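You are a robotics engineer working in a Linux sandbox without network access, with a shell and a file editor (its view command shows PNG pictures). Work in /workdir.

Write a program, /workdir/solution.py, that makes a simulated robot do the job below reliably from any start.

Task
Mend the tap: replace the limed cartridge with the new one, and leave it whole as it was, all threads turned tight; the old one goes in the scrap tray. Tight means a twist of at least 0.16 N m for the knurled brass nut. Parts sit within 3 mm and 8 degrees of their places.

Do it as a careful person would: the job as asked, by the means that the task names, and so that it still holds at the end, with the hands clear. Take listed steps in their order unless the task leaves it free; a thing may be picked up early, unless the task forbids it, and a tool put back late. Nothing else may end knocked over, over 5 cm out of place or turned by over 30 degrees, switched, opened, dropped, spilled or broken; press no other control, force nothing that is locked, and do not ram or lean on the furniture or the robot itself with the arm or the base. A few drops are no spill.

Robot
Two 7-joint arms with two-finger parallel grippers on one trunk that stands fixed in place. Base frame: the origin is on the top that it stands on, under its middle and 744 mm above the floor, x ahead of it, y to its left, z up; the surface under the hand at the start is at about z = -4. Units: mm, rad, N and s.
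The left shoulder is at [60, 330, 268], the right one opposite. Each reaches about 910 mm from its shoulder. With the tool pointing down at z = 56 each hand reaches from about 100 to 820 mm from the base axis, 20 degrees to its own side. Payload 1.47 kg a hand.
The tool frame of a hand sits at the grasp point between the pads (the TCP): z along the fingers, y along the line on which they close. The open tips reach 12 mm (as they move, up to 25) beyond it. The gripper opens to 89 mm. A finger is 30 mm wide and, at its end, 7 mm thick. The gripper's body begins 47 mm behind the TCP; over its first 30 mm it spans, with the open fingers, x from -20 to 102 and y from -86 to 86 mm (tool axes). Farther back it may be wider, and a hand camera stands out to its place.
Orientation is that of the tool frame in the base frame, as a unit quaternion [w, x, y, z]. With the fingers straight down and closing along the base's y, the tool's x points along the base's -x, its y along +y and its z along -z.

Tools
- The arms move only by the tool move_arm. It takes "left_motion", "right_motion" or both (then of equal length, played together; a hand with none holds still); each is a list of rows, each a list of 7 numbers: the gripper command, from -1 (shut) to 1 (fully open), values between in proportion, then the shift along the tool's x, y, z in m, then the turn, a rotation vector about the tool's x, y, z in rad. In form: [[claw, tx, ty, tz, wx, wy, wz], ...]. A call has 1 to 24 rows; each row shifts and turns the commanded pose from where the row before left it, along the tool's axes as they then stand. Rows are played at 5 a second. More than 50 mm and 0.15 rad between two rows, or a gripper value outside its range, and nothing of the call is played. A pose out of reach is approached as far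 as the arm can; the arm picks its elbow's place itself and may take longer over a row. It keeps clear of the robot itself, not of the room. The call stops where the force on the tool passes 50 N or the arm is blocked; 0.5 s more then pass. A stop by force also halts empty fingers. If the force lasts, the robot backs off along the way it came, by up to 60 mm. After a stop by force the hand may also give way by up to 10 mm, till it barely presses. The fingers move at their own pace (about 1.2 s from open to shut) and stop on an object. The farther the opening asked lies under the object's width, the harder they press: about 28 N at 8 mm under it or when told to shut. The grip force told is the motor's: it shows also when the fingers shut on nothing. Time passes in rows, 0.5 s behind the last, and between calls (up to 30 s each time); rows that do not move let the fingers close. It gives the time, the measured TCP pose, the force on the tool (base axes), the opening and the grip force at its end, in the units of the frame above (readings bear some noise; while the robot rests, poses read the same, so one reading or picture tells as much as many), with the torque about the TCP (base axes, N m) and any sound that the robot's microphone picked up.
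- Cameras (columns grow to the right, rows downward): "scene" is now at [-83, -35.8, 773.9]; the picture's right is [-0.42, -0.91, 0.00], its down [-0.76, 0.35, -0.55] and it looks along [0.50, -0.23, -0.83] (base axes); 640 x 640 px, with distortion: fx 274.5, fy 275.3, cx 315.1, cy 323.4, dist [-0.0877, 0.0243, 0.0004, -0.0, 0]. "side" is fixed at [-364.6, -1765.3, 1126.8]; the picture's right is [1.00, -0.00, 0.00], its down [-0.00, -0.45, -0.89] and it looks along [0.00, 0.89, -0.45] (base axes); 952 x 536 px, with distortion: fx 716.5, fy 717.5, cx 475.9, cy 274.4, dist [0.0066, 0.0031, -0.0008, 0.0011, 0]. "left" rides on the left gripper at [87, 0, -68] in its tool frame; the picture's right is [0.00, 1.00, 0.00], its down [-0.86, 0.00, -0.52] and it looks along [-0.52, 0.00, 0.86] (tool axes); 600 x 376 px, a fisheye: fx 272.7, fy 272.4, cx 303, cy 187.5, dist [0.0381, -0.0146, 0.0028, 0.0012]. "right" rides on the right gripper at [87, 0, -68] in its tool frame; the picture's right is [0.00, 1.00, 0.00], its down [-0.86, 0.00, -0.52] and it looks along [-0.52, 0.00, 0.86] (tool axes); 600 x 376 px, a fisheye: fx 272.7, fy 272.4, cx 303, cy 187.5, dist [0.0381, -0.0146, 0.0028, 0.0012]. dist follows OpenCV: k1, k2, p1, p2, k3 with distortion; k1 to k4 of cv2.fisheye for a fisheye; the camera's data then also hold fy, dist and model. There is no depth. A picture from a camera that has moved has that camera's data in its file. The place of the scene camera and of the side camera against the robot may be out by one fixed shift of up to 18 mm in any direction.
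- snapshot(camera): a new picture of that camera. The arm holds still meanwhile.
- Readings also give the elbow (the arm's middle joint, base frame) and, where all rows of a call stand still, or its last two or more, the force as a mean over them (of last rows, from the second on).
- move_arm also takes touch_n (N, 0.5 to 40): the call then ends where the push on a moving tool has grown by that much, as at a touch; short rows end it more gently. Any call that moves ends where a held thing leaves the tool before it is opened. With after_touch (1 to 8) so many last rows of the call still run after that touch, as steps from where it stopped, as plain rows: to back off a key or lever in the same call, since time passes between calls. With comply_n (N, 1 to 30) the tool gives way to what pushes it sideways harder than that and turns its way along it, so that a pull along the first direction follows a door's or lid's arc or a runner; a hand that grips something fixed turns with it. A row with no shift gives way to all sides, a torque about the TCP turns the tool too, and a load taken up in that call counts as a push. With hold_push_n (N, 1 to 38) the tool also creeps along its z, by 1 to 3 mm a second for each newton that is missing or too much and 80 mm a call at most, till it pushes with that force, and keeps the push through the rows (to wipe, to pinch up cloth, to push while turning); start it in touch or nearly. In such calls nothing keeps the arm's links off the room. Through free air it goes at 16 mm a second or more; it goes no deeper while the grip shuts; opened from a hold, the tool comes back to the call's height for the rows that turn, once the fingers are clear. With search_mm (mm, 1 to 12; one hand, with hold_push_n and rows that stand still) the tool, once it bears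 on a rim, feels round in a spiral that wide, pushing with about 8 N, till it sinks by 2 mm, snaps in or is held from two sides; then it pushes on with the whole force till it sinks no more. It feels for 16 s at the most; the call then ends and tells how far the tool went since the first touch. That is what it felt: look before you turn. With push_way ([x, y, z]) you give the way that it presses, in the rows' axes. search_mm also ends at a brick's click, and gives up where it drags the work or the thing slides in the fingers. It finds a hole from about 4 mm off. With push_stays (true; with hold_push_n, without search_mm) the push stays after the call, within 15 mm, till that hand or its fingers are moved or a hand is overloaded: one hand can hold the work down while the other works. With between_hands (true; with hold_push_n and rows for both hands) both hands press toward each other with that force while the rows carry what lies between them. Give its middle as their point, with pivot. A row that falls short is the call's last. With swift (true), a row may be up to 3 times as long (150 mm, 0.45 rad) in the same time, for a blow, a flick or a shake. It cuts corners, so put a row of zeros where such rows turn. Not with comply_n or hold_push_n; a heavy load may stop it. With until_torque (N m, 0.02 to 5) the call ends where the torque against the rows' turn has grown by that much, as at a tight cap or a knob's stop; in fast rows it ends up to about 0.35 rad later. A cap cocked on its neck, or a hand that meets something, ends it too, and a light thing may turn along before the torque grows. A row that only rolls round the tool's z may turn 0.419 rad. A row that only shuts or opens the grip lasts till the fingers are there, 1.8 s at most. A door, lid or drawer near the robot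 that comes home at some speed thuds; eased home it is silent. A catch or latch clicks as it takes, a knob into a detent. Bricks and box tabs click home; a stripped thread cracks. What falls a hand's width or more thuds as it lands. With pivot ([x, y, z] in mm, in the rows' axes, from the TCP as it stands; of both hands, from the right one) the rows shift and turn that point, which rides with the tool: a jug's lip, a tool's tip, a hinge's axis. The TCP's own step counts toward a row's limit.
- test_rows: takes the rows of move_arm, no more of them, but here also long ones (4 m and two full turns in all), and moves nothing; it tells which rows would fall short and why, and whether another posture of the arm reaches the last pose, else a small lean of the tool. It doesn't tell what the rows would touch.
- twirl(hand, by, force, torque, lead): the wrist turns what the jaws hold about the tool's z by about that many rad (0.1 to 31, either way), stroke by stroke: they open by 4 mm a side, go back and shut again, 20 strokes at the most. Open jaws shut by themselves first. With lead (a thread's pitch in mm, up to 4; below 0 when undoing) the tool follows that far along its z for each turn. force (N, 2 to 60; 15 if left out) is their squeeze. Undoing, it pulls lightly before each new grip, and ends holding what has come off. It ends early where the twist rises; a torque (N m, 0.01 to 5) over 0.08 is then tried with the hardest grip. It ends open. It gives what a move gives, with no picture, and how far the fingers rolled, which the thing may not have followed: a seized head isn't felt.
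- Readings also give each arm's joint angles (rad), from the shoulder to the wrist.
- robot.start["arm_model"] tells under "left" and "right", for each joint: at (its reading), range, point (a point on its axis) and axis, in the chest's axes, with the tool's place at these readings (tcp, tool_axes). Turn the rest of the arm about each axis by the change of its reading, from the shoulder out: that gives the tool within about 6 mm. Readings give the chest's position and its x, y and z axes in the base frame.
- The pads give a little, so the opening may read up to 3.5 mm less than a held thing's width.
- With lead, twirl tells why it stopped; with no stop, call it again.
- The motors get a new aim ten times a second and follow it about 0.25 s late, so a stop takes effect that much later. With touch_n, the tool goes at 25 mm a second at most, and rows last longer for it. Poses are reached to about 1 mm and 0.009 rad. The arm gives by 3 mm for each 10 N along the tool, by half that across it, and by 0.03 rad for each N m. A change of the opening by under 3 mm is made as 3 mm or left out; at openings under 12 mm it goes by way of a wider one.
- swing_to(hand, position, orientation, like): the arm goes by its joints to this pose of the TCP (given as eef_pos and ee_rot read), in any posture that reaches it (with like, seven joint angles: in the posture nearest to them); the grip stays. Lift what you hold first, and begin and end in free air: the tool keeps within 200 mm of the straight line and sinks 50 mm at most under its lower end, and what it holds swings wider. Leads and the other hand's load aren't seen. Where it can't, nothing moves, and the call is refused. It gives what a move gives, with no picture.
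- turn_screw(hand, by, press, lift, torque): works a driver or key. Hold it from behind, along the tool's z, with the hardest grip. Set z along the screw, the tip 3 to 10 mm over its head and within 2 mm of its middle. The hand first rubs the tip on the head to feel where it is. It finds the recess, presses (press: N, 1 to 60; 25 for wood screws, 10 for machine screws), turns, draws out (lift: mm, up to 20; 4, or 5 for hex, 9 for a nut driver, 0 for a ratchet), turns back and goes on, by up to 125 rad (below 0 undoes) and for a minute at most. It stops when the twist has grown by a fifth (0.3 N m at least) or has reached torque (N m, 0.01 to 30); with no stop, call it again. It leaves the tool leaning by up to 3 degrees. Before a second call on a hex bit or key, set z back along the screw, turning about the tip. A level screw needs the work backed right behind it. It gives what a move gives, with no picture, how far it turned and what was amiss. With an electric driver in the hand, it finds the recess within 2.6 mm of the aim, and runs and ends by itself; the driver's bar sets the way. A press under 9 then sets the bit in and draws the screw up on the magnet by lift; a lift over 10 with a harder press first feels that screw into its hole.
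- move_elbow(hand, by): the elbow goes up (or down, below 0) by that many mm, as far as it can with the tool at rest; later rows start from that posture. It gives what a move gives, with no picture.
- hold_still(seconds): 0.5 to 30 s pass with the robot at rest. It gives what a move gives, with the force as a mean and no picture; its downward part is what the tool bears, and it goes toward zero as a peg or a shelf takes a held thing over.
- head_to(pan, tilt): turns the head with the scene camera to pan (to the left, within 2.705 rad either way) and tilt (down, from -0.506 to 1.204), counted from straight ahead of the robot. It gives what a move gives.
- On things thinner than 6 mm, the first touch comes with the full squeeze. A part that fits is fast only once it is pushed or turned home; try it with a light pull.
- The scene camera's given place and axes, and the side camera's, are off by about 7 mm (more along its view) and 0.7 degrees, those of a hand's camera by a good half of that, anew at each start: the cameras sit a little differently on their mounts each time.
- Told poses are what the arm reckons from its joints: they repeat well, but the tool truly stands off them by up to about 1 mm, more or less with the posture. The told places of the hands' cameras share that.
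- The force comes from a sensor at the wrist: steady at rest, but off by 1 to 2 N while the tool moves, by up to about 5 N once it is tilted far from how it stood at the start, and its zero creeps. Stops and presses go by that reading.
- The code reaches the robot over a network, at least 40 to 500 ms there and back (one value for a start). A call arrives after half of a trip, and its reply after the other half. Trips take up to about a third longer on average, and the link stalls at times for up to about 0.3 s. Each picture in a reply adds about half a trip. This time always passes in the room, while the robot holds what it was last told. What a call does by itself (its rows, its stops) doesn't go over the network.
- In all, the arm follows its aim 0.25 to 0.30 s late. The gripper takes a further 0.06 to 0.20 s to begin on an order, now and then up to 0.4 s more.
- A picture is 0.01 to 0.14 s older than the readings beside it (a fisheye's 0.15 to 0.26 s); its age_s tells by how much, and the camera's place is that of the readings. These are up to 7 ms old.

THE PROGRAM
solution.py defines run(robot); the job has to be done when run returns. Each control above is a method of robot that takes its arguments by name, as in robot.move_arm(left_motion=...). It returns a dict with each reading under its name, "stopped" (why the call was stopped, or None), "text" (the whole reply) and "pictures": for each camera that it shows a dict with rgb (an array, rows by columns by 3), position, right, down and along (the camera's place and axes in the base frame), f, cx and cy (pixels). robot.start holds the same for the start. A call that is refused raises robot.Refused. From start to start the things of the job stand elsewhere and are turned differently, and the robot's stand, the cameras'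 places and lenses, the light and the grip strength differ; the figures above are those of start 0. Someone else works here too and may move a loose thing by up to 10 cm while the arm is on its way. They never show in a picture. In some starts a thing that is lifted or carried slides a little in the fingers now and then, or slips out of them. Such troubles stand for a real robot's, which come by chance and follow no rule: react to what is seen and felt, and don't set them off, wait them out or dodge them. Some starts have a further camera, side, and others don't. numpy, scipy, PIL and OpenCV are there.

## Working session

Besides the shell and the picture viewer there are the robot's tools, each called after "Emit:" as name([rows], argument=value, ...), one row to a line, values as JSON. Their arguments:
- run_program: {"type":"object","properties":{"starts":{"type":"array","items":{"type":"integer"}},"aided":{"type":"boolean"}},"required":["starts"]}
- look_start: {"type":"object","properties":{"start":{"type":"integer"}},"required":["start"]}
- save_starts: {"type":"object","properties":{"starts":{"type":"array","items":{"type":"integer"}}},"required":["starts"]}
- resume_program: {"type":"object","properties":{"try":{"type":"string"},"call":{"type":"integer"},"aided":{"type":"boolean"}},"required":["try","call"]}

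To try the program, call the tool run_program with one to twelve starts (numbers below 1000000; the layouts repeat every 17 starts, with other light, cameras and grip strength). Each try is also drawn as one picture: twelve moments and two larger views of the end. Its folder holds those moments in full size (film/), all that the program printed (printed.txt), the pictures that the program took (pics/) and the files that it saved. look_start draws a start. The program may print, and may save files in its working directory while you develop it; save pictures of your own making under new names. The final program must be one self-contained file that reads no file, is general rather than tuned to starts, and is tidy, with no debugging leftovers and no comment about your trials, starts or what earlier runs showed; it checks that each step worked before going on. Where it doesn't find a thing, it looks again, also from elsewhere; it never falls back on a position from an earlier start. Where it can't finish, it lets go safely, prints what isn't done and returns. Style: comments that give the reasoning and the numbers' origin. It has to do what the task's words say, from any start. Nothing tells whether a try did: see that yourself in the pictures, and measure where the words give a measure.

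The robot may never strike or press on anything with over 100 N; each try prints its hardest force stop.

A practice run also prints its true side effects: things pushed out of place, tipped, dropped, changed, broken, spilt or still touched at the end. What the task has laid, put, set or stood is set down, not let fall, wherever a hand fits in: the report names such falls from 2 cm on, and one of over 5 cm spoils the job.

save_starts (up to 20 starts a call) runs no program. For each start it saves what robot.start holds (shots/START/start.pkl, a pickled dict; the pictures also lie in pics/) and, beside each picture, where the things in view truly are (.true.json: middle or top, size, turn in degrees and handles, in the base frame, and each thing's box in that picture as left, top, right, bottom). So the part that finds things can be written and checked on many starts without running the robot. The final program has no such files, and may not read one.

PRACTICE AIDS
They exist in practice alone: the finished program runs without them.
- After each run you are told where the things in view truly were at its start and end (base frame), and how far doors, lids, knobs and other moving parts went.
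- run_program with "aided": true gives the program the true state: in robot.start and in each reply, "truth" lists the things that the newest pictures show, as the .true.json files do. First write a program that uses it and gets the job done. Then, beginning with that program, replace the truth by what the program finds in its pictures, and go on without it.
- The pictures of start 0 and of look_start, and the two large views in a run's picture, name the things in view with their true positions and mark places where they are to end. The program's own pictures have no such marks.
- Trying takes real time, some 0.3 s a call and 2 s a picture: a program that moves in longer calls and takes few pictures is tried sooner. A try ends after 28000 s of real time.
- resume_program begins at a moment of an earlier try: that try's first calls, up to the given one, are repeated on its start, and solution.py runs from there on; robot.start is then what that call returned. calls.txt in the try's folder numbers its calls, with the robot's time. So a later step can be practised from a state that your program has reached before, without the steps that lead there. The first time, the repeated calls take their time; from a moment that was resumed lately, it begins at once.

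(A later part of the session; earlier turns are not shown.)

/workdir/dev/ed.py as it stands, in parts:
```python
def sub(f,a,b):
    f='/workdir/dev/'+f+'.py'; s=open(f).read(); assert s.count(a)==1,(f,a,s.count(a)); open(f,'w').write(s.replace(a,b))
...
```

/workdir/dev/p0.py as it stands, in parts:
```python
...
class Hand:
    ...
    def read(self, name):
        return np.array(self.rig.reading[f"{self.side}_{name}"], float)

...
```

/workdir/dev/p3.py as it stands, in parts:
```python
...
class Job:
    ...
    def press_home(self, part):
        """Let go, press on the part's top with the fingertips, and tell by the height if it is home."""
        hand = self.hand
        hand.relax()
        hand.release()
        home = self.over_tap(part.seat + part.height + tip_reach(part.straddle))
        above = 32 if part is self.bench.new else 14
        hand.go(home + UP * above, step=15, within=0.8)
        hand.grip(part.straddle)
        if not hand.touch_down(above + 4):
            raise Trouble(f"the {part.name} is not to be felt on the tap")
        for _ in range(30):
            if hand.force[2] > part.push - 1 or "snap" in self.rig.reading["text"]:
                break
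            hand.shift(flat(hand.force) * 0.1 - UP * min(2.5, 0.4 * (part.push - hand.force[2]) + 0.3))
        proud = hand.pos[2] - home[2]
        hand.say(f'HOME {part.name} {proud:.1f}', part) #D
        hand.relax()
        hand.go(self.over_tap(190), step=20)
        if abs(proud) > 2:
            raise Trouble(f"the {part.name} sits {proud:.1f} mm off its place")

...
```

```bash
cd /workdir && cat dev/p1a.py dev/p1b.py; cat dev/build.sh dev/dbg.py dev/inject.py dev/ed.py dev/sum.py
```

```text
# ---------------------------------------------------------------- cameras and the board

MAT = np.array([297.0, 127.0])   # half length and half width of the board's green mat
TAP_OFF = 10.0                   # the tap's nest is this far from the mat's middle, spoutward


class View:
    """A picture with its camera, and the solids in front that hide part of it."""

    def __init__(self, picture, mount=np.zeros(6), in_front=()):
        self.picture, self.in_front = picture, in_front
        self.rgb = cv2.GaussianBlur(np.float32(picture["rgb"]), (0, 0), 0.7)
        # The greenest fiftieth of a picture is mat; if that is less green than usual, a red cast is taken out.
        red, green, _ = np.moveaxis(cv2.blur(self.rgb, (7, 7)) + 8, -1, 0)
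        self.rgb[..., 0] *= np.clip(0.74 / np.percentile(red / green, 2), 0.82, 1)
        self.tints = {}
        self.remount(mount)
        self.hide([])

    def remount(self, mount):
        """Correct the told pose by a turn and a shift, both in the camera's own axes."""
        told = np.array([self.picture[name] for name in ("right", "down", "along")], float).T
        self.axes = told @ turn(mount[:3])
        self.pos = np.array(self.picture["position"], float) + told @ mount[3:]

    def project(self, points):
        lens, k = self.picture, self.picture["dist"]
        local = (points - self.pos) @ self.axes
        radius = norm(local[..., :2], axis=-1) + 1e-9
        angle = np.arctan2(radius, local[..., 2])
        if lens["model"] == "fisheye":
            bent = angle * np.polyval([*k[3::-1], 1], angle ** 2)
        else:
            bent = np.tan(np.minimum(angle, 1.2))
            bent = bent * np.polyval([k[4], k[1], k[0], 1], bent ** 2)
        return local[..., :2] * (bent / radius)[..., None] * [lens["f"], lens["fy"]] + [lens["cx"], lens["cy"]]

    def hide(self, solids):
        """Mark what can't be seen: outside the round field, behind the hand and behind these."""
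        rows, columns = self.rgb.shape[:2]
        field = cv2.circle(np.zeros((rows, columns), np.float32), (columns // 2, rows // 2), columns // 2, 1, -1)
        for points in (*self.in_front, *solids):
            cv2.fillConvexPoly(field, cv2.convexHull(np.int32(self.project(points))), 0)
        self.field = cv2.erode(field, np.ones((9, 9)), borderValue=0)

    def shows(self, pixels):
        return self.sample(pixels, self.field) > 0.5

    def tint(self, name):
        if name not in self.tints:
            self.tints[name] = tint_map(self.rgb, name)
        return self.tints[name]

    def sample(self, pixels, image=None):
        """Values of the picture, or of an image made from it, at pixels; 0 outside."""
        image = self.rgb if image is None else image
        spots = np.float32(pixels).reshape(-1, 2)
        rows = np.resize(spots, (len(spots) // 1024 + 1, 1024, 2))   # remap wants a short grid
        values = cv2.remap(image, rows, None, cv2.INTER_LINEAR)
        return values.reshape(-1, *image.shape[2:])[:len(spots)].reshape(pixels.shape[:-1] + image.shape[2:])


def is_mat(rgb):
    """The mat is a dark green in any light: more green than red, and not blue."""
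    red, green, blue = np.moveaxis(rgb, -1, 0)
    return (green > 1.1 * red + 2) & (green > 0.82 * blue) & (green < 175) & (red < 130)


def find_mat(views):
    """Middle and heading of the mat to about a cm, by laying its outline over a map of green."""
    cell = 6.0
    ticks = np.arange(-110, 111) * cell
    size = tuple(int(2 * half / cell) for half in MAT)
    wider = tuple(cells + 10 for cells in size)
    best = (-1.0, None, None)
    for facing in np.arange(0, np.pi, 0.035):
        grid = [400, 0, 7] + ticks[:, None, None] * level(facing) + ticks[:, None] * level(facing + np.pi / 2)
        green = np.float32(np.any([is_mat(view.sample(view.project(grid))) for view in views], axis=0))
        inside, with_rim = (cv2.boxFilter(green, -1, box, normalize=False, borderType=cv2.BORDER_CONSTANT)
                            for box in (size, wider))
        merit = (inside - 2 * (with_rim - inside)) / np.prod(size)
        if merit.max() > best[0]:
            best = (merit.max(), grid[np.unravel_index(merit.argmax(), merit.shape)], facing)
    return best


def mat_rim(middle, facing):
    """Points along the mat's rim, and the way out from each."""
    back, left = level(facing), level(facing + np.pi / 2)
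    rim = [(middle + out * depth + along * run, out)
           for sign in (-1, 1)
           for out, depth, along, half in ((sign * back, MAT[1], left, MAT[0]), (sign * left, MAT[0], back, MAT[1]))
           for run in np.arange(8 - half, half - 4, 8)]
    return map(np.array, zip(*rim))


def peak_offset(values, index):
    """Where between its samples each row of values peaks, by a parabola through three."""
    rows, index = np.arange(len(values)), np.clip(index, 1, values.shape[1] - 2)
    before, peak, after = (values[rows, index + step] for step in (-1, 0, 1))
    return index + np.clip((after - before) / (2 * (2 * peak - before - after) + 1e-6), -1, 1)


def rim_edges(view, points, outward, reach):
    """Look across the mat's expected rim for the step from green to brighter wood."""
    pixels = view.project(points)
    along = view.project(points + np.cross(outward, UP)) - pixels
    normal = along[:, ::-1] * [1, -1] / norm(along, axis=1, keepdims=True)
    normal *= np.sign(np.sum(normal * (view.project(points + outward) - pixels), axis=1, keepdims=True))
    steps = np.arange(-reach - 4, reach + 5)
    line = view.sample(pixels[:, None] + steps[:, None] * normal[:, None])
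    green, red = is_mat(line), line[..., 0]
    rise = red[:, 5:-3] - red[:, 3:-5]
    edge = (green[:, :-8] & green[:, 1:-7] & ~green[:, 6:-2] & ~green[:, 8:]
            & (rise > 10) & (rise >= np.roll(rise, -1, axis=1)) & (red[:, 5:-3] > 1.5 * red[:, :-8]))
    # Blur lets the bright side of an edge eat about 0.4 px into the dark one.
    offset = peak_offset(rise, edge.argmax(axis=1)) - reach + 0.4
    return edge.any(axis=1), pixels + offset[:, None] * normal, normal


def calibrate(views, middle, facing):
    """Fit the mat's pose, but for its height, and the hand camera's mount to the rim in several views.

    Returns the mat's middle and heading, the mount, and how many rim points fit to half a pixel.
    """
    guess = np.array([*np.zeros(6), *middle[:2], facing])
    # How far each may be off: the mount by the data sheet, the mat by the first look at it.
    spread = np.array([0.01] * 3 + [5.0] * 3 + [30, 30, 0.1])

    def rim(state):
        for view in views:
            view.remount(state[:6])
        return mat_rim(np.array([*state[6:8], middle[2]]), state[8])

    def misses(state, edges, reach):
        points, _ = rim(state)
        gaps = np.concatenate([np.sum((view.project(points) - pixels) * normal, axis=1)[seen]
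                               for view, (seen, pixels, normal) in zip(views, edges)])
        # The arc tangent keeps edges that aren't the rim from pulling.
        return np.r_[np.arctan(4 * gaps / reach), (state - guess) / spread]

    state = guess
    for reach in (30, 16, 8, 4, 3):
        points, outward = rim(state)
        edges = [rim_edges(view, points, outward, reach) for view in views]
        state = least_squares(misses, state, x_scale=spread, args=(edges, reach)).x
    return np.array([*state[6:8], middle[2]]), state[8], state[:6], np.sum(abs(misses(state, edges, 4)) < 0.46)


# ---------------------------------------------------------------- finding things

def ramp(value, none, full):
    return np.clip((value - none) / (full - none), 0, 1)


def tint_map(rgb, tint):
    """How well, from 0 to 1, each pixel fits a colour. Ratios of channels outlast light and shade."""
    red, green, blue = np.moveaxis(np.log((rgb + 8) / 84), -1, 0)   # the mat's green is about 0
    warm, cold = red - green, blue - green                          # the mat's are -0.3 and -0.05
    return np.float32(np.prod({
        "red": [ramp(warm, 0.45, 0.75)],
        "blue": [ramp(cold, 0.12, 0.3), ramp(cold - warm, 0.4, 0.7)],
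        "brass": [ramp(cold, -0.25, -0.6), ramp(warm, -0.2, -0.05), ramp(warm, 0.8, 0.55)],
        "black": [ramp(warm - 0.3 * green, -0.2, -0.03), ramp(green, 0.35, -0.1), ramp(warm, 0.5, 0.3)],
        "chrome": [ramp(np.maximum(warm, 0.3 * green - 0.3), -0.2, -0.1), ramp(warm, 0.25, 0.12),
                   ramp(abs(cold), 0.4, 0.25), ramp(green, -0.8, -0.4)],
        "lime": [ramp(warm, -0.15, -0.02), ramp(warm, 0.8, 0.5), ramp(green, -0.7, -0.3)],
    }[tint], axis=0))


def circle(radius):
    return level(np.arange(24) * np.pi / 12) * radius


def oblong(start, end, half_width):
    return np.array([[start, -half_width, 0], [end, -half_width, 0],
                     [end, half_width, 0], [start, half_width, 0]], float)


class Shape:
    """The edges of a thing made of upright prisms (outline, low, high), with holes (radius, height).

    An edge is kept as points, each with its direction and the two faces that meet there.
    """

    def __init__(self, prisms, holes=(), tinted_to=np.inf):
        edges, self.solids = [], []

        def add(start, end, face, other_face, out):
            count = max(round(norm(end - start) / 6), 1)
            edges.extend((start + (end - start) * (step + 0.5) / count, end - start, face, other_face, out)
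                         for step in range(count))

        for outline, low, high in prisms:
            ends = np.roll(outline, -1, axis=0)
            walls = unit(np.cross(ends - outline, UP))
            self.solids.append((np.vstack([walls, UP, -UP]), np.r_[np.sum(walls * outline, axis=1), high, -low]))
            for start, end, wall, last_wall in zip(outline, ends, walls, np.roll(walls, 1, axis=0)):
                add(start + UP * low, end + UP * low, wall, -UP, wall - UP)
                add(start + UP * high, end + UP * high, wall, UP, wall + UP)
                add(start + UP * low, start + UP * high, wall, last_wall, wall + last_wall)
        for radius, height in holes:
            face, rim = (UP if height else -UP), circle(radius)
            for start, end in zip(rim, np.roll(rim, -1, axis=0)):
                add(start + UP * height, end + UP * height, face, 0 * face, -start)
        self.points, self.along, self.face, self.other_face, self.out = map(np.array, zip(*edges))
        self.sharp = np.sum(self.face * self.other_face, axis=1) < 0.5
        self.tinted = self.points[:, 2] <= tinted_to
        self.middle = UP * self.points[:, 2].max() / 2

    def edges_seen(self, view, feet, axes):
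        """The edge points that show at each pose: its number, pixel, way out, and if on the outline."""
        eye = np.einsum("nij,ni->nj", axes, view.pos - feet)
        one, other = (eye @ face.T > np.sum(face * self.points, axis=1) for face in (self.face, self.other_face))
        pose, edge = np.nonzero((one != other) | (one & self.sharp))
        out = unit(np.cross(self.along[edge], eye[pose] - self.points[edge]))
        out *= np.sign(np.sum(out * self.out[edge], axis=1, keepdims=True))
        # Where one prism stands before or behind another, a ray just beside the edge hits the thing.
        for normals, limits in self.solids if len(self.solids) > 1 else ():
            beside = self.points[edge] + 1.5 * out
            pace = (eye[pose] - beside) @ normals.T + 1e-9
            crossing = (limits - beside @ normals.T) / pace
            free = np.where(pace < 0, crossing, -9).max(axis=1) > np.where(pace > 0, crossing, 9).min(axis=1)
            pose, edge, out = pose[free], edge[free], out[free]
        pixels, beside = (view.project(feet[pose] + np.einsum("nij,nj->ni", axes[pose], points))
                          for points in (self.points[edge], self.points[edge] + out))
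        return pose, pixels, unit(beside - pixels), (one != other)[pose, edge] & self.tinted[edge]


@dataclass(eq=False)
class Thing:
    """The tray or a part of the tap, as measured. Its own heights count from its foot."""
    name: str
    shape: Shape
    tint: str
    rests: list          # the ways in which it can lie, but for its heading; the proper one first
    radius: float
    height: float
    width: float = 0     # across the place where it is gripped
    tips: float = 0      # height of the fingertips in that grip
    seat: float = 0      # height of its foot on the whole tap
    meets: float = 0     # height of its foot where it first has to fit closely
    straddle: float = 0  # opening at which the fingertips bear on its top and miss the stem
    push: float = 0      # force that it may take to go home
    at: np.ndarray = None                                  # where its foot was last known to be
    axes: np.ndarray = field(default_factory=lambda: np.eye(3))   # z up its axis, x along an arm

    @property
    def hold(self):
        """Height of the TCP over the foot in the grip."""
        return self.tips + tip_reach(self.width)

    @property
    def gape(self):
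        return self.width + GAPE

    @property
    def way(self):
        return heading(self.axes[:, 0])

    @property
    def middle(self):
        return self.at + self.axes @ self.shape.middle

    @property
    def points(self):
        return self.at + self.shape.points @ self.axes.T


def likeness(views, thing, feet, axes, blur=1.0):
    """How well a thing at each pose explains the pictures: about 0.1 where it isn't, 0.6 where it is.

    Half is for contrast across its edges, half for its colour being inside its outline and not outside.
    """
    sums = np.zeros((2, 3, len(feet)))
    for view in views:
        pose, pixels, out, outline = thing.shape.edges_seen(view, feet, axes)
        step = norm(view.sample(pixels - out * blur) - view.sample(pixels + out * blur), axis=1)
        inside, outside = (view.sample(pixels + out * side * (blur + 1.5), view.tint(thing.tint))
                           for side in (-1, 1))
        seen = view.shows(pixels)
        sums += [[np.bincount(pose, weights, len(feet)) for weights in (value * edges * seen, edges * seen, edges)]
                 for value, edges in ((step / (step + 25), np.ones(len(pose))), (inside - outside, outline))]
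    # Hidden edges don't count against a pose so long as half of them show.
    return np.mean(sums[:, 0] / np.maximum(sums[:, 1], 0.5 * sums[:, 2]), axis=0)


def fit(views, thing, rest, middle, reach, swing, floor=None, play=0.0, tilt=0.0):
    """The likeliest pose near a guess, as (likeness, foot, axes), by ever closer random tries.

    Its middle may be off by reach and its heading by swing. It lies on a floor, turned like
    rest; or its height may be off by play, and it may lean by tilt.
    """
    shape, dice = thing.shape, np.random.default_rng(0)
    rise = -((shape.points - shape.middle) @ rest[2]).min()
    spread = np.array([reach, reach, play, tilt, tilt, swing])
    brood = max(10 * (np.count_nonzero(spread) - 2), 5)
    tries = [*middle, 0, 0, 0] + dice.uniform(-1, 1, (40 * brood, 6)) * spread
    for scatter in (5, 4, 3, 2.2, 1.5, 1, 0.6, 0.4, 0.2, 0):
        tries[:, 2] = (floor(tries[:, :3], thing) + rise if floor else
                       np.clip(tries[:, 2], middle[2] - play, middle[2] + play))
        axes = turn(flat(tries[:, 3:])) @ turn(tries[:, 3:] * UP) @ rest
        feet = tries[:, :3] - axes @ shape.middle
        merit = likeness(views, thing, feet, axes, 1 + 0.4 * scatter)
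        best = tries[np.argsort(-merit)[:10]]
        steps = dice.normal(size=(10 * brood, 6)) * np.minimum(
            spread, np.array([1, 1, 1, 0.04, 0.04, 0.08 * scatter]) * scatter)
        # Half of the tries keep their heading, so that a good one isn't lost while the place is sought.
        steps[::2, 5] *= 0.1
        tries = np.vstack([best, np.repeat(best, brood, axis=0) + steps])
    return merit.max(), feet[merit.argmax()], axes[merit.argmax()]


def patches(views, thing, around, count=6):
    """The places within 280 mm of a point where the pictures agree best on the thing's colour."""
    cell = 4.0
    ticks = np.arange(-70, 71) * cell
    grid = around + UP * 0.7 * min(thing.height, 2 * thing.radius) + ticks[:, None, None] * [1, 0, 0] + ticks[:, None] * [0, 1, 0]
    seen = [view.shows(view.project(grid)) for view in views]
    colour = [view.sample(view.project(grid), view.tint(thing.tint)) for view in views]
    colour = np.sum(np.multiply(colour, seen), axis=0) / np.maximum(np.sum(seen, axis=0), len(views) / 2)
    size = int(2 * thing.radius / cell) | 1
    merit = cv2.blur(colour, (size, size)) - cv2.blur(colour, (2 * size + 1, 2 * size + 1))
    for _ in range(count):
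        place = grid[np.unravel_index(merit.argmax(), merit.shape)]
        merit[norm(grid - place, axis=2) < thing.radius + 15] = 0
        yield place
        if merit.max() < 0.05:
            break


#!/bin/bash
cd /workdir
if [ "$1" = final ]; then cat dev/p0.py dev/p1a.py dev/p1b.py dev/p2.py dev/p3.py | grep -v '#D$' > solution.py
else cat dev/p0.py dev/p1a.py dev/p1b.py dev/p2.py dev/p3.py dev/dbg.py "$@" > solution.py; fi
python -c "import solution; solution.Bench()"; python -m pyflakes solution.py 2>/dev/null; wc -l solution.py

# ======== development only
import pickle, time
NAMES={'lever':'lever','cover':'cover','nut':'brass nut','ring':'pressure ring','limed cartridge':'limed cartridge','new cartridge':'new cartridge','tray':'scrap tray','scrap tray':'scrap tray','body':'tap body'}
def T(o,name):
    for t in o.get('truth') or []:
        if NAMES[name] in t['name'] and 'centre' in t and 'goal' not in t['name']: return t
def say(s,t='',*parts):
    x=''; o=s.rig.reading
    for n in parts:
        n=getattr(n,'name',n); q=T(o,n)
        if q: x+=f" | {n} {q['centre']} y{q['yaw']} t{q['tilt']} in {(s.axes.T@(q['centre']-s.pos)).round(1).tolist()}"
    print(t,'t',o['time'],s.side[0],s.pos.tolist(),'yaw',round(np.degrees(yaw_of(s.axes))),'F',s.force.round(1).tolist(),'M',s.read('moment').tolist(),'w',s.opening,x,[l[:90] for l in o['text'].split('\n') if not l.startswith(('left','right','chest','head','time')) and 'as was asked' not in l])
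Hand.say=say
_n=[0]; _last=[{}]
def seen(s,t,thing,merit,foot,axes):
    q=T(_last[0],thing.name); x=''
    if foot is None: return print(t,thing.name,'none')
    if q:
        c=foot+axes@[29.5*(thing.name=='lever'),0,thing.height/2]
        x=f"err {(c-q['centre']).round(1).tolist()} truetilt {q['tilt']}"+(f" dyaw {np.degrees(wrap(heading(axes[:,0])-np.radians(q['yaw']-90))):.1f}" if thing.name=='lever' else '')
    print(t,thing.name,'pic',_n[0],f'merit {merit:.2f}',foot.round(1).tolist(),'tilt',round(np.degrees(np.arccos(np.clip(axes[2,2],-1,1)))),x)
Hand.seen=seen
if 'Job' in globals():
    _init=Job.__init__
    class Spy:
        def __init__(s,r,job): s.r,s.job=r,job
        def __getattr__(s,n): return getattr(s.r,n)
        def snapshot(s,camera):
            o=s.r.snapshot(camera=camera); _n[0]+=1; j=s.job; h=j.hand; B=j.bench
            old={t['name']:t for t in _last[0].get('truth') or [] if 'centre' in t}; old.update({t['name']:t for t in o.get('truth') or [] if 'centre' in t}); _last[0]={'truth':list(old.values())}
            pickle.dump({'pic':o['pictures'][camera],'truth':o.get('truth'),'p':h.pos,'R':h.axes,'w':h.opening,'side':h.side,'mount':j.mount,'tap':B.tap,'facing':B.facing,'things':[(t.at,t.axes) for t in B.things],'load':h.load and h.load_points()},open(f'{_n[0]:03d}.pkl','wb'))
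            return o
    def init(s,robot): _init(s,Spy(robot,s)); globals()['JOB']=s
    Job.__init__=init
_play=Hand.play
def play(s,rows,**k):
    try: return _play(s,rows,**k)
    finally:
        if any(w in s.rig.reading['text'] for w in ('leant','heard','left the','slip')): s.say('  EVENT')
Hand.play=play
_move=Job.move; _rng=[]
def move(s,part,deliver,tries=7):
    if not _rng: _rng.append(np.random.default_rng(int(abs(s.bench.tap).sum())+SEED))
    r=_rng[0]; first=[r.random()<PROB.get(part.name,PROB.get('all',0))]
    def d(part):
        if first[0]:
            first[0]=False; h=s.hand; rad=r.uniform(*RAD); a=r.uniform(-3.14,3.14)
            s.go_over(s.bench.tap+level(a+s.bench.facing)*rad,down(yaw_of(h.axes)) if abs(h.twist(s.bench.tap,h.axes))<2.5 else s.tap_axes(0))
            v=h.axes.T@level(r.uniform(0,6.28))*r.uniform(0,20)/1000; c=(h.opening+12)/OPEN*2-1
            s.rig.robot.move_arm(**{h.side+'_motion':[[c,*map(float,v),0,0,0]]*3})
            print('INJECT',part.name,round(rad),round(np.degrees(a)))
            h.play([h.row()])
        deliver(part)
    _move(s,part,d,tries)
Job.move=move
def sub(f,a,b):
    f='/workdir/dev/'+f+'.py'; s=open(f).read(); assert s.count(a)==1,(f,a,s.count(a)); open(f,'w').write(s.replace(a,b))
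def block(f,a,b,new):
    f='/workdir/dev/'+f+'.py'; s=open(f).read(); i=s.index(a); j=s.index(b,i) if b else len(s); open(f,'w').write(s[:i]+new+s[j:])
import sys,glob,re
for d in sorted(glob.glob(f'/workdir/runs/{sys.argv[1]}_start*'),key=lambda d:int(re.search(r'start(\d+)',d).group(1))):
    L=[l for l in open(d+'/printed.txt').read().split('\n') if l]
    ts=[re.search(r' t ([\d.]+)',l) for l in L]; ts=[t.group(1) for t in ts if t]
    print('==',d.split('/')[-1],ts[-1:],[l[:110] for l in L if l.startswith(('Stopped','Trace','Going'))],'DONE' if any(l.startswith('The tap is m') for l in L) else 'FAILED')
    for l in L:
        t=re.search(r' t ([\d.]+)',l); t=t.group(1) if t else ''
        if 'EVENT' in l and not ('pop' in l or 'snap' in l or 'left the' in l): print('    EVENT',t,l[l.rfind('['):][:130])
        if l.startswith(('Trying','RETRY not','INJECT')): print('   ',l[:150])
    f=lambda x:repr(x).replace("'",'').replace(', ',' ')
    print('    gaps',f([l.split()[1][:2]+l.split('gap ')[1].split()[0] for l in L if l.startswith('TOUCH')]),'home',f([l.split(' t ')[0].split()[-1] for l in L if l.startswith('HOME')]),'still',f([l.split()[1][:2]+l.split('merit 0')[1][:3] for l in L if l.startswith('still') and 'merit 0' in l]),'aim',f([l.split()[1][:4] for l in L if l.startswith('AIMED')]))
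```

```bash
cd /workdir && python - <<'E'
exec(open('dev/ed.py').read())
sub('p3',"        if abs(proud) > 2:\n","        if not -4 < proud < 2:\n")
E
dev/build.sh
```

```text
1498 solution.py
```

Emit:
run_program(starts=[24,25,29,30,31,32], aided=true)

```text
start 24: the program ran to its end; ended at 381 s after 218 calls; force stops 0; side effects: none; picture: runs/026_start24/film.png
truly, at the start (base frame, mm): new cartridge middle [627.0, 165.0, 47.0], turned 12.0 degrees; chrome tap cover middle [532.0, 24.0, 100.0], turned 3.0 degrees; black tap lever middle [534.0, -5.0, 140.0], turned 3.0 degrees; scrap tray top [699.0, -18.0, 12.0], turned 3.0 degrees; basin tap body middle [533.0, -1.0, 50.0], turned 3.0 degrees; tap leaflet middle [594.0, 323.0, 128.0], turned 5.0 degrees; tap work board middle [532.0, 34.0, 9.0], turned 3.0 degrees
truly, at the end (base frame, mm): new cartridge middle [573.0, 146.0, 22.0], turned 109.0 degrees; red pressure ring middle [649.0, 92.0, 13.0], turned -128.0 degrees; knurled brass nut middle [290.0, 72.0, 26.0], turned 132.0 degrees; chrome tap cover middle [356.0, -65.0, 30.0], turned 28.0 degrees; black tap lever middle [392.0, 49.0, 17.0], turned 6.0 degrees; limed cartridge middle [692.0, -13.0, 51.0], turned -87.0 degrees; scrap tray top [699.0, -18.0, 12.0], turned 3.0 degrees; tap leaflet middle [594.0, 323.0, 128.0], turned 5.0 degrees; basin tap body middle [533.0, 0.0, 50.0], turned 3.0 degrees; tap work board middle [532.0, 34.0, 9.0], turned 3.0 degrees; scrap tray middle [699.0, -18.0, 20.0], turned 3.0 degrees

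start 25: the program ran to its end; ended at 672 s after 392 calls; force stops 0; side effects: none; picture: runs/026_start25/film.png
truly, at the start (base frame, mm): new cartridge middle [390.0, -303.0, 43.0], turned -137.0 degrees; chrome tap cover middle [268.0, -191.0, 96.0], turned -91.0 degrees; black tap lever middle [239.0, -191.0, 136.0], turned -91.0 degrees; scrap tray top [216.0, -355.0, 8.0], turned -91.0 degrees; basin tap body middle [244.0, -191.0, 46.0], turned -91.0 degrees; scrap tray middle [216.0, -355.0, 17.0], turned -91.0 degrees; tap leaflet middle [572.0, -84.0, 125.0], turned -92.0 degrees; tap work board middle [278.0, -191.0, 5.0], turned -91.0 degrees
truly, at the end (base frame, mm): new cartridge middle [269.0, -191.0, 103.0], turned -174.0 degrees; chrome tap cover middle [268.0, -191.0, 96.0], turned -73.0 degrees; black tap lever middle [239.0, -189.0, 136.0], turned -92.0 degrees; limed cartridge middle [209.0, -358.0, 47.0], turned 70.0 degrees; scrap tray top [216.0, -355.0, 8.0], turned -91.0 degrees; scrap tray middle [216.0, -355.0, 17.0], turned -91.0 degrees; basin tap body middle [244.0, -190.0, 46.0], turned -91.0 degrees; water jug middle [172.0, 630.0, 165.0], turned -71.0 degrees; tap work board middle [279.0, -191.0, 5.0], turned -91.0 degrees; facial steamer middle [403.0, 707.0, 221.0], turned -91.0 degrees; facial steamer plug middle [585.0, 654.0, 207.0], turned -91.0 degrees; facial steamer cord middle [522.0, 652.0, 112.0]; tap leaflet middle [572.0, -84.0, 125.0], turned -92.0 degrees
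truly, parts that move: steamer switch turns from 0 (shut) to 16 (open) degrees: -0 at the start, -0 to -0 on the way, -0 at the end

start 29: the program ran to its end; ended at 619 s after 390 calls; force stops 0; side effects: none; picture: runs/026_start29/film.png
truly, at the start (base frame, mm): new cartridge middle [403.0, 42.0, 51.0], turned 37.0 degrees; chrome tap cover middle [374.0, 194.0, 104.0], turned -143.0 degrees; black tap lever middle [357.0, 218.0, 144.0], turned -143.0 degrees; scrap tray top [212.0, 136.0, 16.0], turned -143.0 degrees; tap leaflet middle [533.0, -40.0, 132.0], turned -140.0 degrees; basin tap body middle [359.0, 214.0, 54.0], turned -143.0 degrees; tap work board middle [380.0, 186.0, 13.0], turned -143.0 degrees; scrap tray middle [212.0, 136.0, 24.0], turned -143.0 degrees
truly, at the end (base frame, mm): new cartridge middle [374.0, 195.0, 111.0], turned -12.0 degrees; chrome tap cover middle [374.0, 195.0, 104.0], turned -92.0 degrees; black tap lever middle [358.0, 219.0, 144.0], turned -147.0 degrees; limed cartridge middle [220.0, 126.0, 55.0], turned 74.0 degrees; scrap tray top [212.0, 136.0, 16.0], turned -143.0 degrees; scrap tray middle [212.0, 136.0, 24.0], turned -143.0 degrees; basin tap body middle [359.0, 215.0, 54.0], turned -143.0 degrees; tap work board middle [380.0, 186.0, 13.0], turned -143.0 degrees; tap leaflet middle [533.0, -40.0, 132.0], turned -140.0 degrees

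start 30: the program ran to its end; ended at 647 s after 384 calls; force stops 0; side effects: none; picture: runs/026_start30/film.png
truly, at the start (base frame, mm): new cartridge middle [345.0, -184.0, 47.0], turned 82.0 degrees; chrome tap cover middle [257.0, -84.0, 100.0], turned -85.0 degrees; black tap lever middle [228.0, -87.0, 140.0], turned -85.0 degrees; scrap tray top [248.0, -228.0, 12.0], turned 21.0 degrees; tap leaflet middle [540.0, -80.0, 128.0], turned -88.0 degrees; scrap tray middle [248.0, -228.0, 20.0], turned 21.0 degrees; basin tap body middle [233.0, -86.0, 50.0], turned -85.0 degrees; tap work board middle [267.0, -84.0, 9.0], turned -85.0 degrees
truly, at the end (base frame, mm): new cartridge middle [257.0, -84.0, 107.0], turned 83.0 degrees; chrome tap cover middle [257.0, -84.0, 100.0], turned -95.0 degrees; black tap lever middle [228.0, -85.0, 140.0], turned -87.0 degrees; limed cartridge middle [256.0, -222.0, 51.0], turned 138.0 degrees; scrap tray top [248.0, -227.0, 12.0], turned 21.0 degrees; scrap tray middle [248.0, -227.0, 20.0], turned 21.0 degrees; basin tap body middle [233.0, -86.0, 50.0], turned -85.0 degrees; tap work board middle [267.0, -83.0, 9.0], turned -85.0 degrees; tap leaflet middle [540.0, -80.0, 128.0], turned -88.0 degrees; steamer tank lid middle [287.0, 821.0, 211.0], turned to -0.0 degrees (shut 0.0, open 115.0); facial steamer plug middle [491.0, 787.0, 211.0], turned -85.0 degrees; water jug middle [83.0, 724.0, 168.0], turned -65.0 degrees; facial steamer middle [306.0, 822.0, 225.0], turned -85.0 degrees
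truly, parts that move: steamer tank lid turns from 0 (shut) to 115 (open) degrees: -0 at the start, -0 to -0 on the way, -0 at the end

start 31: the program ran to its end; ended at 623 s after 372 calls; force stops 0; side effects: none; picture: runs/026_start31/film.png
truly, at the start (base frame, mm): new cartridge middle [368.0, 18.0, 46.0], turned 176.0 degrees; chrome tap cover middle [377.0, 167.0, 99.0], turned -137.0 degrees; black tap lever middle [357.0, 189.0, 139.0], turned -137.0 degrees; scrap tray top [251.0, 66.0, 11.0], turned -10.0 degrees; tap leaflet middle [553.0, -47.0, 127.0], turned -140.0 degrees; basin tap body middle [361.0, 186.0, 49.0], turned -137.0 degrees; tap work board middle [384.0, 160.0, 8.0], turned -137.0 degrees; scrap tray middle [251.0, 66.0, 19.0], turned -10.0 degrees
truly, at the end (base frame, mm): new cartridge middle [377.0, 168.0, 106.0], turned 128.0 degrees; chrome tap cover middle [377.0, 168.0, 99.0], turned 165.0 degrees; black tap lever middle [358.0, 190.0, 139.0], turned -139.0 degrees; limed cartridge middle [251.0, 66.0, 50.0], turned 82.0 degrees; scrap tray top [251.0, 66.0, 11.0], turned -10.0 degrees; scrap tray middle [251.0, 66.0, 19.0], turned -10.0 degrees; basin tap body middle [361.0, 186.0, 49.0], turned -138.0 degrees; tap work board middle [384.0, 160.0, 8.0], turned -137.0 degrees; tap leaflet middle [553.0, -47.0, 127.0], turned -140.0 degrees

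start 32: the program ran to its end; ended at 735 s after 378 calls; force stops 0; side effects: none; picture: runs/026_start32/film.png
truly, at the start (base frame, mm): new cartridge middle [509.0, 227.0, 43.0], turned -102.0 degrees; chrome tap cover middle [415.0, 200.0, 96.0], turned -140.0 degrees; black tap lever middle [396.0, 223.0, 136.0], turned -140.0 degrees; scrap tray top [256.0, 133.0, 8.0], turned -140.0 degrees; tap leaflet middle [533.0, -46.0, 124.0], turned -143.0 degrees; basin tap body middle [399.0, 219.0, 46.0], turned -140.0 degrees; scrap tray middle [256.0, 133.0, 16.0], turned -140.0 degrees; tap work board middle [422.0, 192.0, 5.0], turned -140.0 degrees
truly, at the end (base frame, mm): new cartridge middle [415.0, 200.0, 103.0], turned -138.0 degrees; chrome tap cover middle [415.0, 200.0, 96.0], turned -161.0 degrees; black tap lever middle [397.0, 223.0, 136.0], turned -142.0 degrees; limed cartridge middle [267.0, 124.0, 47.0], turned 81.0 degrees; scrap tray top [256.0, 133.0, 8.0], turned -140.0 degrees; scrap tray middle [256.0, 133.0, 16.0], turned -140.0 degrees; basin tap body middle [399.0, 219.0, 46.0], turned -141.0 degrees; tap work board middle [422.0, 192.0, 5.0], turned -140.0 degrees; tap leaflet middle [533.0, -46.0, 124.0], turned -143.0 degrees
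```

```bash
cd /workdir && python dev/sum.py 026; cat dev/lg.sh; grep -v '^$' runs/026_start24/printed.txt | tail -40 | cut -c1-260
```

```text
== 026_start24 ['365.1'] ['Stopped: there is no room on the mat for the new cartridge.'] FAILED
    Trying again: the new cartridge slipped in the fingers.
    Trying again: there is no room on the mat for the new cartridge.
    Trying again: there is no room on the mat for the new cartridge.
    Trying again: there is no room on the mat for the new cartridge.
    Trying again: there is no room on the mat for the new cartridge.
    Trying again: there is no room on the mat for the new cartridge.
    gaps [] home [] still [sc.83 sc.83 li.92 ne.79 ne.79] aim []
== 026_start25 ['662.8'] [] DONE
    Trying again: the cover is not where it was.
    gaps [ne19.5 ri0.1 nu8.5 co1.1 le1.4] home [-0.4 -0.7 -0.1 -0.3 -0.5] still [sc.76 sc.80 li.70 ne.56 ne.49 ri.82 ri.69 nu.74 nu.61 co.69 co.08 co.72 co.54 le.75 le.73 sc.77 li.69] aim [-1.5]
== 026_start29 ['610.3'] [] DONE
    Trying again: the nut slipped in the fingers.
    gaps [ne17.0 ri-0.1 nu8.7 co3.7 le2.6] home [-0.0 -0.2 0.4 0.1 -0.3] still [sc.78 sc.82 li.73 ne.62 ne.52 ri.84 ri.62 nu.83 nu.61 co.73 co.53 le.74 le.63 sc.81 li.69] aim [-3.5]
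== 026_start30 ['637.2'] [] DONE
    gaps [ne21.0 ri0.7 nu5.8 co1.5 le1.1] home [0.1 -0.2 0.1 0.2 -0.3] still [sc.78 sc.80 li.75 ne.79 ne.79 ri.85 ri.71 nu.77 nu.52 co.74 co.61 le.65 le.61 sc.80 li.74] aim [-2.0]
== 026_start31 ['613.6'] [] DONE
    gaps [ne21.1 ri-0.3 nu6.4 co3.2 le3.3] home [-0.4 -0.5 0.1 0.3 -0.2] still [sc.79 sc.81 li.71 ne.61 ne.58 ri.74 ri.64 nu.77 nu.45 co.71 co.55 le.71 le.74 sc.78 li.68] aim [-1.5]
== 026_start32 ['722.4'] [] DONE
    gaps [ne19.1 ri0.8 nu6.0 co1.6 le1.4] home [-0.3 -0.3 0.0 -1.0 -0.3] still [sc.75 sc.81 li.74 ne.74 ne.74 ri.81 ri.63 nu.78 nu.64 co.67 co.56 le.67 le.68 sc.80 li.75] aim [-1.8]
#!/bin/bash
# lg.sh run_start pattern N : compact log from the first match on
grep -v '^$' /workdir/runs/$1/printed.txt | sed -n "/$2/,\$p" | grep -v -E '^(stroke|screw|tighten|twist|  ease)' | sed -E 's/ M \[[^]]*\]//; s/ \| body.*in \[[^]]*\]//; s/\.0([],])/\1/g; s/, /,/g; s/ \[\]$//' | cut -c1-${4:-170} | head -$3
take t 237.6 l [531.8, 24.6, 118.6] yaw 44 F [0.9, -0.6, 0.3] M [-0.03, -0.07, -0.02] w 30.0  | limed cartridge [532.0, 24.0, 107.0] y3.0 t0 in [0.3, -0.5, 11.6] []
twist t 238.9 l [531.2, 24.8, 119.2] yaw 72 F [1.9, 0.1, -3.9] M [0.02, -0.04, -0.13] w 30.0  | limed cartridge [532.0, 25.0, 108.0] y31.0 t0 in [-0.4, -0.6, 11.2] | body [533.0, 0.0, 50.0] y3.0 t0 in [23.2, -8.7, 69.2] []
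twist t 240.1 l [531.4, 24.7, 122.0] yaw 101 F [1.0, 0.6, -5.4] M [-0.01, -0.07, -0.19] w 30.0  | limed cartridge [532.0, 25.0, 110.0] y60.0 t0 in [-0.2, -0.6, 12.0] | body [533.0, 0.0, 50.0] y3.0 t0 in [24.2, 3.5, 72.1] []
twist t 242.2 l [531.5, 24.0, 126.5] yaw 130 F [0.8, -0.9, 1.8] M [-0.1, 0.03, 0.13] w 30.0  | limed cartridge [532.0, 25.0, 112.0] y81.0 t0 in [-0.5, -1.0, 14.5] | body [533.0, 0.0, 50.0] y3.0 t0 in [19.0, 14.6, 76.5] []
twist t 243.4 l [531.5, 24.5, 126.7] yaw 158 F [4.1, -1.2, -3.1] M [-0.07, -0.14, -0.18] w 30.0  | limed cartridge [531.0, 25.0, 112.0] y109.0 t1 in [-0.8, -0.3, 14.7] | body [533.0, 0.0, 50.0] y3.0 t0 in [9.8, 22.0, 76.8] []
twist t 244.7 l [531.5, 24.9, 128.6] yaw -173 F [3.5, -0.9, -5.2] M [-0.06, -0.12, -0.19] w 30.0  | limed cartridge [531.0, 25.0, 114.0] y138.0 t2 in [-0.6, -0.2, 14.6] | body [533.0, 0.0, 50.0] y3.0 t0 in [-2.1, 24.6, 78.7] []
twist t 245.9 l [530.7, 24.9, 131.4] yaw -144 F [2.0, -0.3, -6.7] M [-0.03, -0.07, -0.15] w 30.0  | limed cartridge [530.0, 25.0, 117.0] y166.0 t2 in [-0.5, -0.6, 14.4] | body [533.0, 0.0, 50.0] y3.0 t0 in [-12.8, 21.2, 81.5] []
take t 257.8 l [531.2, 24.5, 120.5] yaw 44 F [-0.6, 0.5, 0.4] M [0.01, 0.01, 0.02] w 29.5  | limed cartridge [531.0, 25.0, 117.0] y166.0 t2 in [-0.2, 0.5, 3.5] []
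twist t 259.1 l [531.1, 24.3, 121.5] yaw 73 F [1.0, -0.1, -4.4] M [-0.02, 0.0, -0.16] w 29.5  | limed cartridge [531.0, 24.0, 118.0] y-165.0 t2 in [0.3, 0.0, 3.5] | body [533.0, 0.0, 50.0] y3.0 t0 in [22.8, -8.8, 71.5] []
twist t 260.3 l [531.2, 24.3, 124.3] yaw 101 F [0.4, -0.1, -6.3] M [-0.05, 0.0, -0.14] w 29.5  | limed cartridge [531.0, 24.0, 121.0] y-136.0 t2 in [0.2, 0.3, 3.3] | body [533.0, 0.0, 50.0] y3.0 t0 in [24.0, 3.0, 74.4] []
twist t 261.6 l [531.7, 24.0, 127.0] yaw 130 F [-1.4, -0.2, -2.6] M [-0.11, 0.02, -0.02] w 29.5  | limed cartridge [532.0, 23.0, 123.0] y-108.0 t2 in [1.0, 0.4, 4.0] | body [533.0, 0.0, 50.0] y3.0 t0 in [19.4, 14.5, 76.9] []
twist t 262.8 l [531.6, 24.0, 129.4] yaw 159 F [0.5, 0.3, -2.6] M [-0.09, -0.05, -0.08] w 29.5  | limed cartridge [532.0, 24.0, 126.0] y-79.0 t2 in [0.4, -0.1, 3.4] | body [533.0, 0.0, 50.0] y3.0 t0 in [9.9, 22.0, 79.4] []
twist t 264.1 l [531.8, 24.6, 134.4] yaw -172 F [-0.1, 0.2, -0.7] M [-0.02, 0.0, 0.0] w 29.5  | limed cartridge [533.0, 25.0, 131.0] y-50.0 t2 in [1.2, -0.2, 3.4] | body [533.0, 0.0, 50.0] y3.0 t0 in [-2.6, 24.5, 84.4] []
twist t 265.3 l [531.9, 24.5, 137.2] yaw -144 F [0.3, 0.5, -0.4] M [-0.07, 0.06, 0.0] w 29.5  | limed cartridge [533.0, 25.0, 134.0] y-21.0 t2 in [1.2, 0.3, 3.2] | body [533.0, 0.0, 50.0] y3.0 t0 in [-13.9, 20.5, 87.1] []
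off t 267.1 l [531.1, 24.6, 146.6] yaw -144 F [-0.2, 0.2, -0.5] M [-0.01, -0.03, 0.0] w 29.5  | limed cartridge [532.0, 25.0, 143.0] y-22.0 t2 in [1.0, 0.2, 3.6] | body [533.0, 0.0, 50.0] y3.0 t0 in [-13.1, 20.9, 96.6] []
still scrap tray pic 11 merit 0.83 [701.1, -19.6, 8.1] tilt 0 err [2.1, -1.6, 0.6] truetilt 0
down t 280.2 l [688.3, -11.8, 55.0] yaw 151 F [0.2, 0.0, 1.1] M [-0.01, -0.01, 0.0] w 29.5  | limed cartridge [689.0, -12.0, 52.0] y-87.0 t5 in [0.4, -0.1, 3.1] []
still scrap tray pic 12 merit 0.83 [698.5, -17.7, 8.1] tilt 0 err [-0.5, 0.3, 0.6] truetilt 0
still limed cartridge pic 12 merit 0.92 [690.9, -12.6, 12.1] tilt 0 err [-1.1, 0.4, 0.3] truetilt 0
still new cartridge pic 13 merit 0.79 [627.8, 166.5, 8.1] tilt 0 err [0.8, 1.5, 0.3] truetilt 0
still new cartridge pic 14 merit 0.79 [628.0, 164.6, 8.1] tilt 0 err [1.0, -0.4, 0.3] truetilt 0
take t 300.9 l [627.7, 164.4, 68.5] yaw 96 F [-0.1, -0.3, 0.7] M [-0.05, -0.02, 0.01] w 18.0  | new cartridge [628.0, 165.0, 47.0] y12.0 t1 in [-0.7, -0.2, 21.5] []
  EVENT t 302.9 l [628.5, 164.3, 166.0] yaw 96 F [-0.1, 0.1, 0.4] M [-0.02, -0.03, 0.0] w 0.0  ['stopped in row 7 (left hand): the held thing left the tool; the commanded pose is now the ']
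Trying again: the new cartridge slipped in the fingers.
RETRY t 302.9 l [628.5, 164.3, 166.0] yaw 96 F [-0.1, 0.1, 0.4] M [-0.02, -0.03, 0.0] w 0.0  | new cartridge [573.0, 147.0, 23.0] y106.0 t90 in [10.8, 58.2, 142.6] ['stopped in row 7 (left hand): the held thing left the tool; the commanded pose is now the ']
SIGHT new cartridge pic 18 merit 0.79 [610.9, 156.7, 23.1] tilt 90 err [0.1, -0.8, 0.1] truetilt 90
take t 350.1 l [584.7, 142.8, 43.1] yaw 18 F [-0.4, 0.8, 0.5] M [0.03, -0.02, -0.01] w 30.0  | new cartridge [574.0, 146.0, 22.0] y109.0 t90 in [13.4, 0.3, 19.8] []
off t 352.6 l [584.8, 142.6, 141.1] yaw 18 F [-0.2, 0.1, -0.7] M [-0.01, -0.02, 0.0] w 30.0  | new cartridge [574.0, 146.0, 120.0] y109.0 t90 in [13.4, 0.5, 19.8] | body [533.0, 0.0, 50.0] y3.0 t0 in [105.0, -138.5, 33.3] []
Trying again: there is no room on the mat for the new cartridge.
RETRY t 352.6 l [584.8, 142.6, 141.1] yaw 18 F [-0.2, 0.1, -0.7] M [-0.01, -0.02, 0.0] w 30.0  | new cartridge [574.0, 146.0, 120.0] y109.0 t90 in [13.4, 0.5, 19.8] []
Trying again: there is no room on the mat for the new cartridge.
RETRY t 355.7 l [585.0, 142.4, 140.7] yaw 18 F [-0.3, 0.2, -0.4] M [-0.04, -0.02, -0.01] w 30.0  | new cartridge [574.0, 146.0, 120.0] y109.0 t90 in [13.5, 0.9, 19.5] []
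Trying again: there is no room on the mat for the new cartridge.
RETRY t 358.9 l [585.0, 142.4, 140.7] yaw 18 F [-0.4, 0.2, -0.4] M [-0.03, -0.04, -0.02] w 30.0  | new cartridge [574.0, 146.0, 120.0] y109.0 t90 in [13.5, 0.9, 19.5] []
Trying again: there is no room on the mat for the new cartridge.
RETRY t 362.0 l [585.0, 142.4, 140.7] yaw 18 F [-0.4, 0.2, -0.5] M [-0.03, -0.04, -0.01] w 30.0  | new cartridge [574.0, 146.0, 120.0] y110.0 t90 in [13.5, 0.9, 19.5] []
Trying again: there is no room on the mat for the new cartridge.
RETRY t 365.1 l [585.0, 142.4, 140.7] yaw 18 F [-0.4, 0.3, -0.5] M [-0.04, -0.04, -0.01] w 30.0  | new cartridge [574.0, 146.0, 120.0] y110.0 t90 in [13.5, 0.9, 19.5] []
Stopped: there is no room on the mat for the new cartridge.
Not done: put on the new cartridge, put on the ring, put on the nut, put on the cover, put on the lever, see that the limed cartridge is in the tray
```

View /workdir/runs/026_start24/film.png

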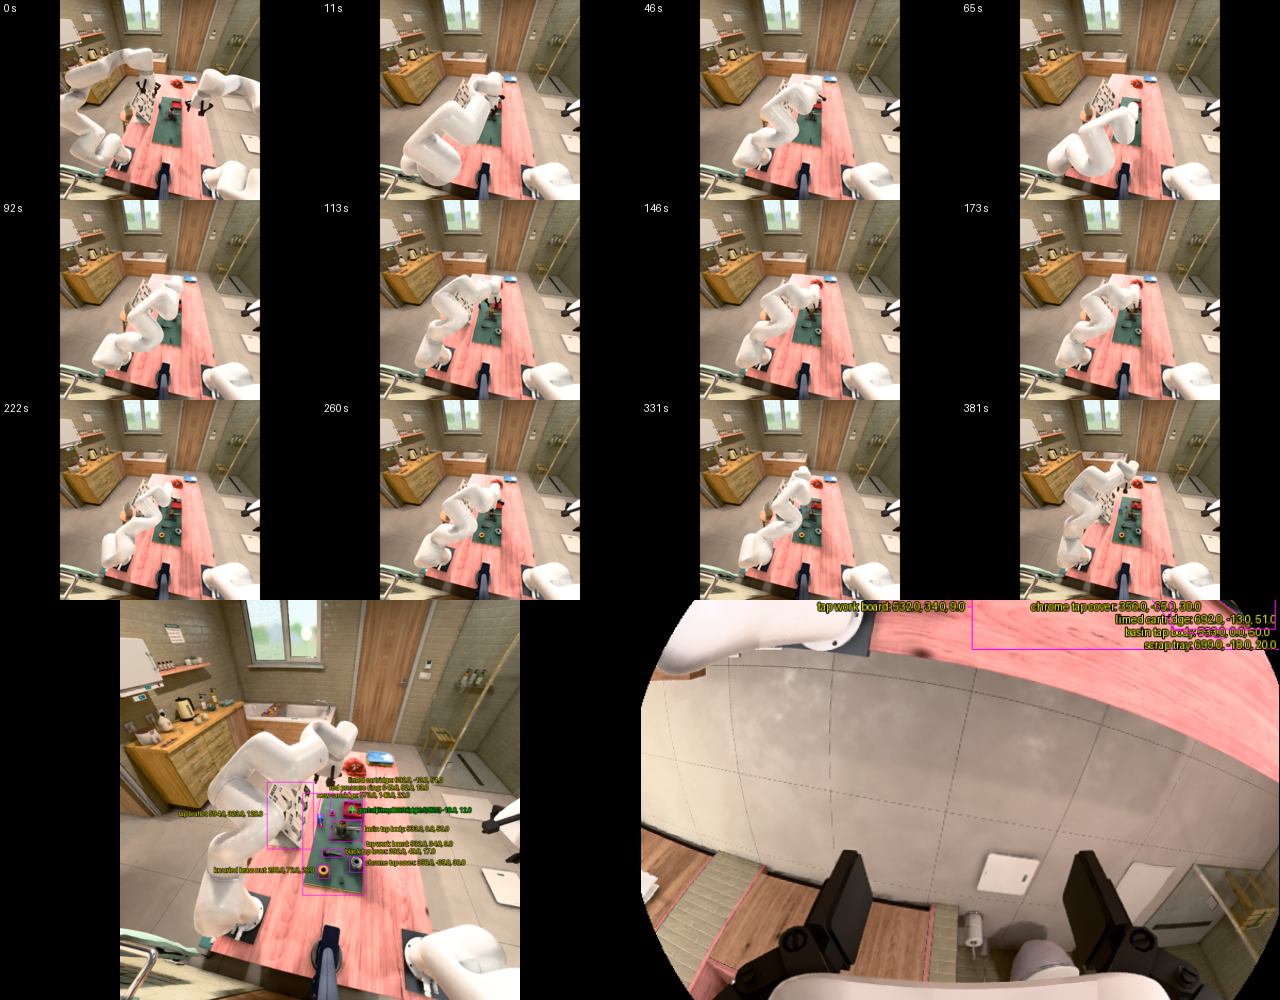

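```bash
cd /workdir && tail -28 runs/026_start24/calls.txt | cut -c1-200; ls runs/026_start24/*.pkl | tail -2; cat dev/lib.py; cat /tmp/t3.py
```

```text
191 318.3 s move_arm
192 318.4 s snapshot
193 321.2 s move_arm
194 321.3 s snapshot
195 331.2 s test_rows
196 332.7 s move_arm
197 338.1 s move_arm
198 341.1 s move_arm
199 347.8 s move_arm
200 348.7 s move_arm
201 350.1 s move_arm
202 351.1 s move_arm
203 352.6 s move_arm
204 353.6 s test_rows
205 355.7 s hold_still
206 356.8 s test_rows
207 358.9 s hold_still
208 359.9 s test_rows
209 362.0 s hold_still
210 362.9 s test_rows
211 365.1 s hold_still
212 366.0 s test_rows
213 368.1 s hold_still
214 369.1 s test_rows
215 374.6 s move_arm
216 377.4 s move_arm
217 378.9 s move_arm
218 380.7 s move_arm
runs/026_start24/017.pkl
runs/026_start24/018.pkl
import glob,pickle,re,time,json,os
for f in ('p0','p1a','p1b','p2'):
    if os.path.exists(f'/workdir/dev/{f}.py'): exec(open(f'/workdir/dev/{f}.py').read())
exec(open('/workdir/dev/dbg.py').read())
np.set_printoptions(suppress=True,linewidth=200,precision=2)
def ld(f): return pickle.load(open(f,'rb'))
def start_truth(s):
    tr=[]
    for f in glob.glob(f'/workdir/shots/{s}/**/*.true.json',recursive=True):
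        j=json.load(open(f)); tr+=j if isinstance(j,list) else j.get('things',[])
    return {'truth':tr}
def draw(v,th,foot,axes,text='',half=50,sc=1.6):
    _,px,out,ol=th.shape.edges_seen(v,foot[None],axes[None]); c=np.int32(np.clip(px.mean(0),half,[600-half,376-half]))-half
    i=cv2.resize(np.ascontiguousarray(v.picture['rgb'][c[1]:c[1]+2*half,c[0]:c[0]+2*half,::-1]),None,fx=sc,fy=sc,interpolation=cv2.INTER_CUBIC)
    for p,o in zip(px,ol): cv2.circle(i,tuple(np.int32((p-c+.5)*sc)),0,(0,255,255) if o else (255,255,0),-1)
    i=np.ascontiguousarray(i[::-1,::-1]); cv2.putText(i,text,(2,11),0,0.4,(255,0,255),1); return i
def sheet(ims,cols,out='/tmp/a.png'):
    while len(ims)%cols: ims.append(ims[0]*0)
    cv2.imwrite(out,np.vstack([np.hstack(ims[r:r+cols]) for r in range(0,len(ims),cols)]))
def mkview(d,mo): return View(d['pic'],mo,[d['p']+q@d['R'].T for q in finger_points(d['w'])])
def load_state(f):
    d=ld(f); B=Bench(); B.tap,B.facing=d['tap'],d['facing']
    for t,(a,x) in zip(B.things,d['things']): t.at,t.axes=a,x
    v=View(d['pic'],d['mount'],[d['p']+q@d['R'].T for q in finger_points(d['w'])+([d['load']] if d['load'] is not None else [])])
    return d,B,v
def masked(v): return np.ascontiguousarray(np.uint8(v.picture['rgb'][:,:,::-1]*(0.7+.3*v.field[...,None])+[60,0,0]*(1-v.field[...,None])))
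exec(open('/workdir/dev/lib.py').read())
class R: pass
def hand(side,d):
    r=R(); r.reading={f'{side}_eef_pos':d['p'],f'{side}_ee_rot':np.roll(Rotation.from_matrix(d['R']).as_quat(),1),f'{side}_grip_width':d['w']}; return Hand(r,side)
for run,nm,d,at,ax,last in [ld('/tmp/fallen.pkl')[i] for i in (0,3,5,7,8,9,10,13,14,15,16)]:
    d,B,_=load_state(f'runs/{run}/{max(last,7):03d}.pkl'); part=getattr(B,nm); part.at,part.axes=at,ax
    h=hand(d['side'],d); P=B.rescue_poses(h,part)
    print(run,nm,len(P),[(B.local(p).round().tolist(),a[:,2].round(1).tolist(),w) for p,a,w in P[:1]])
```

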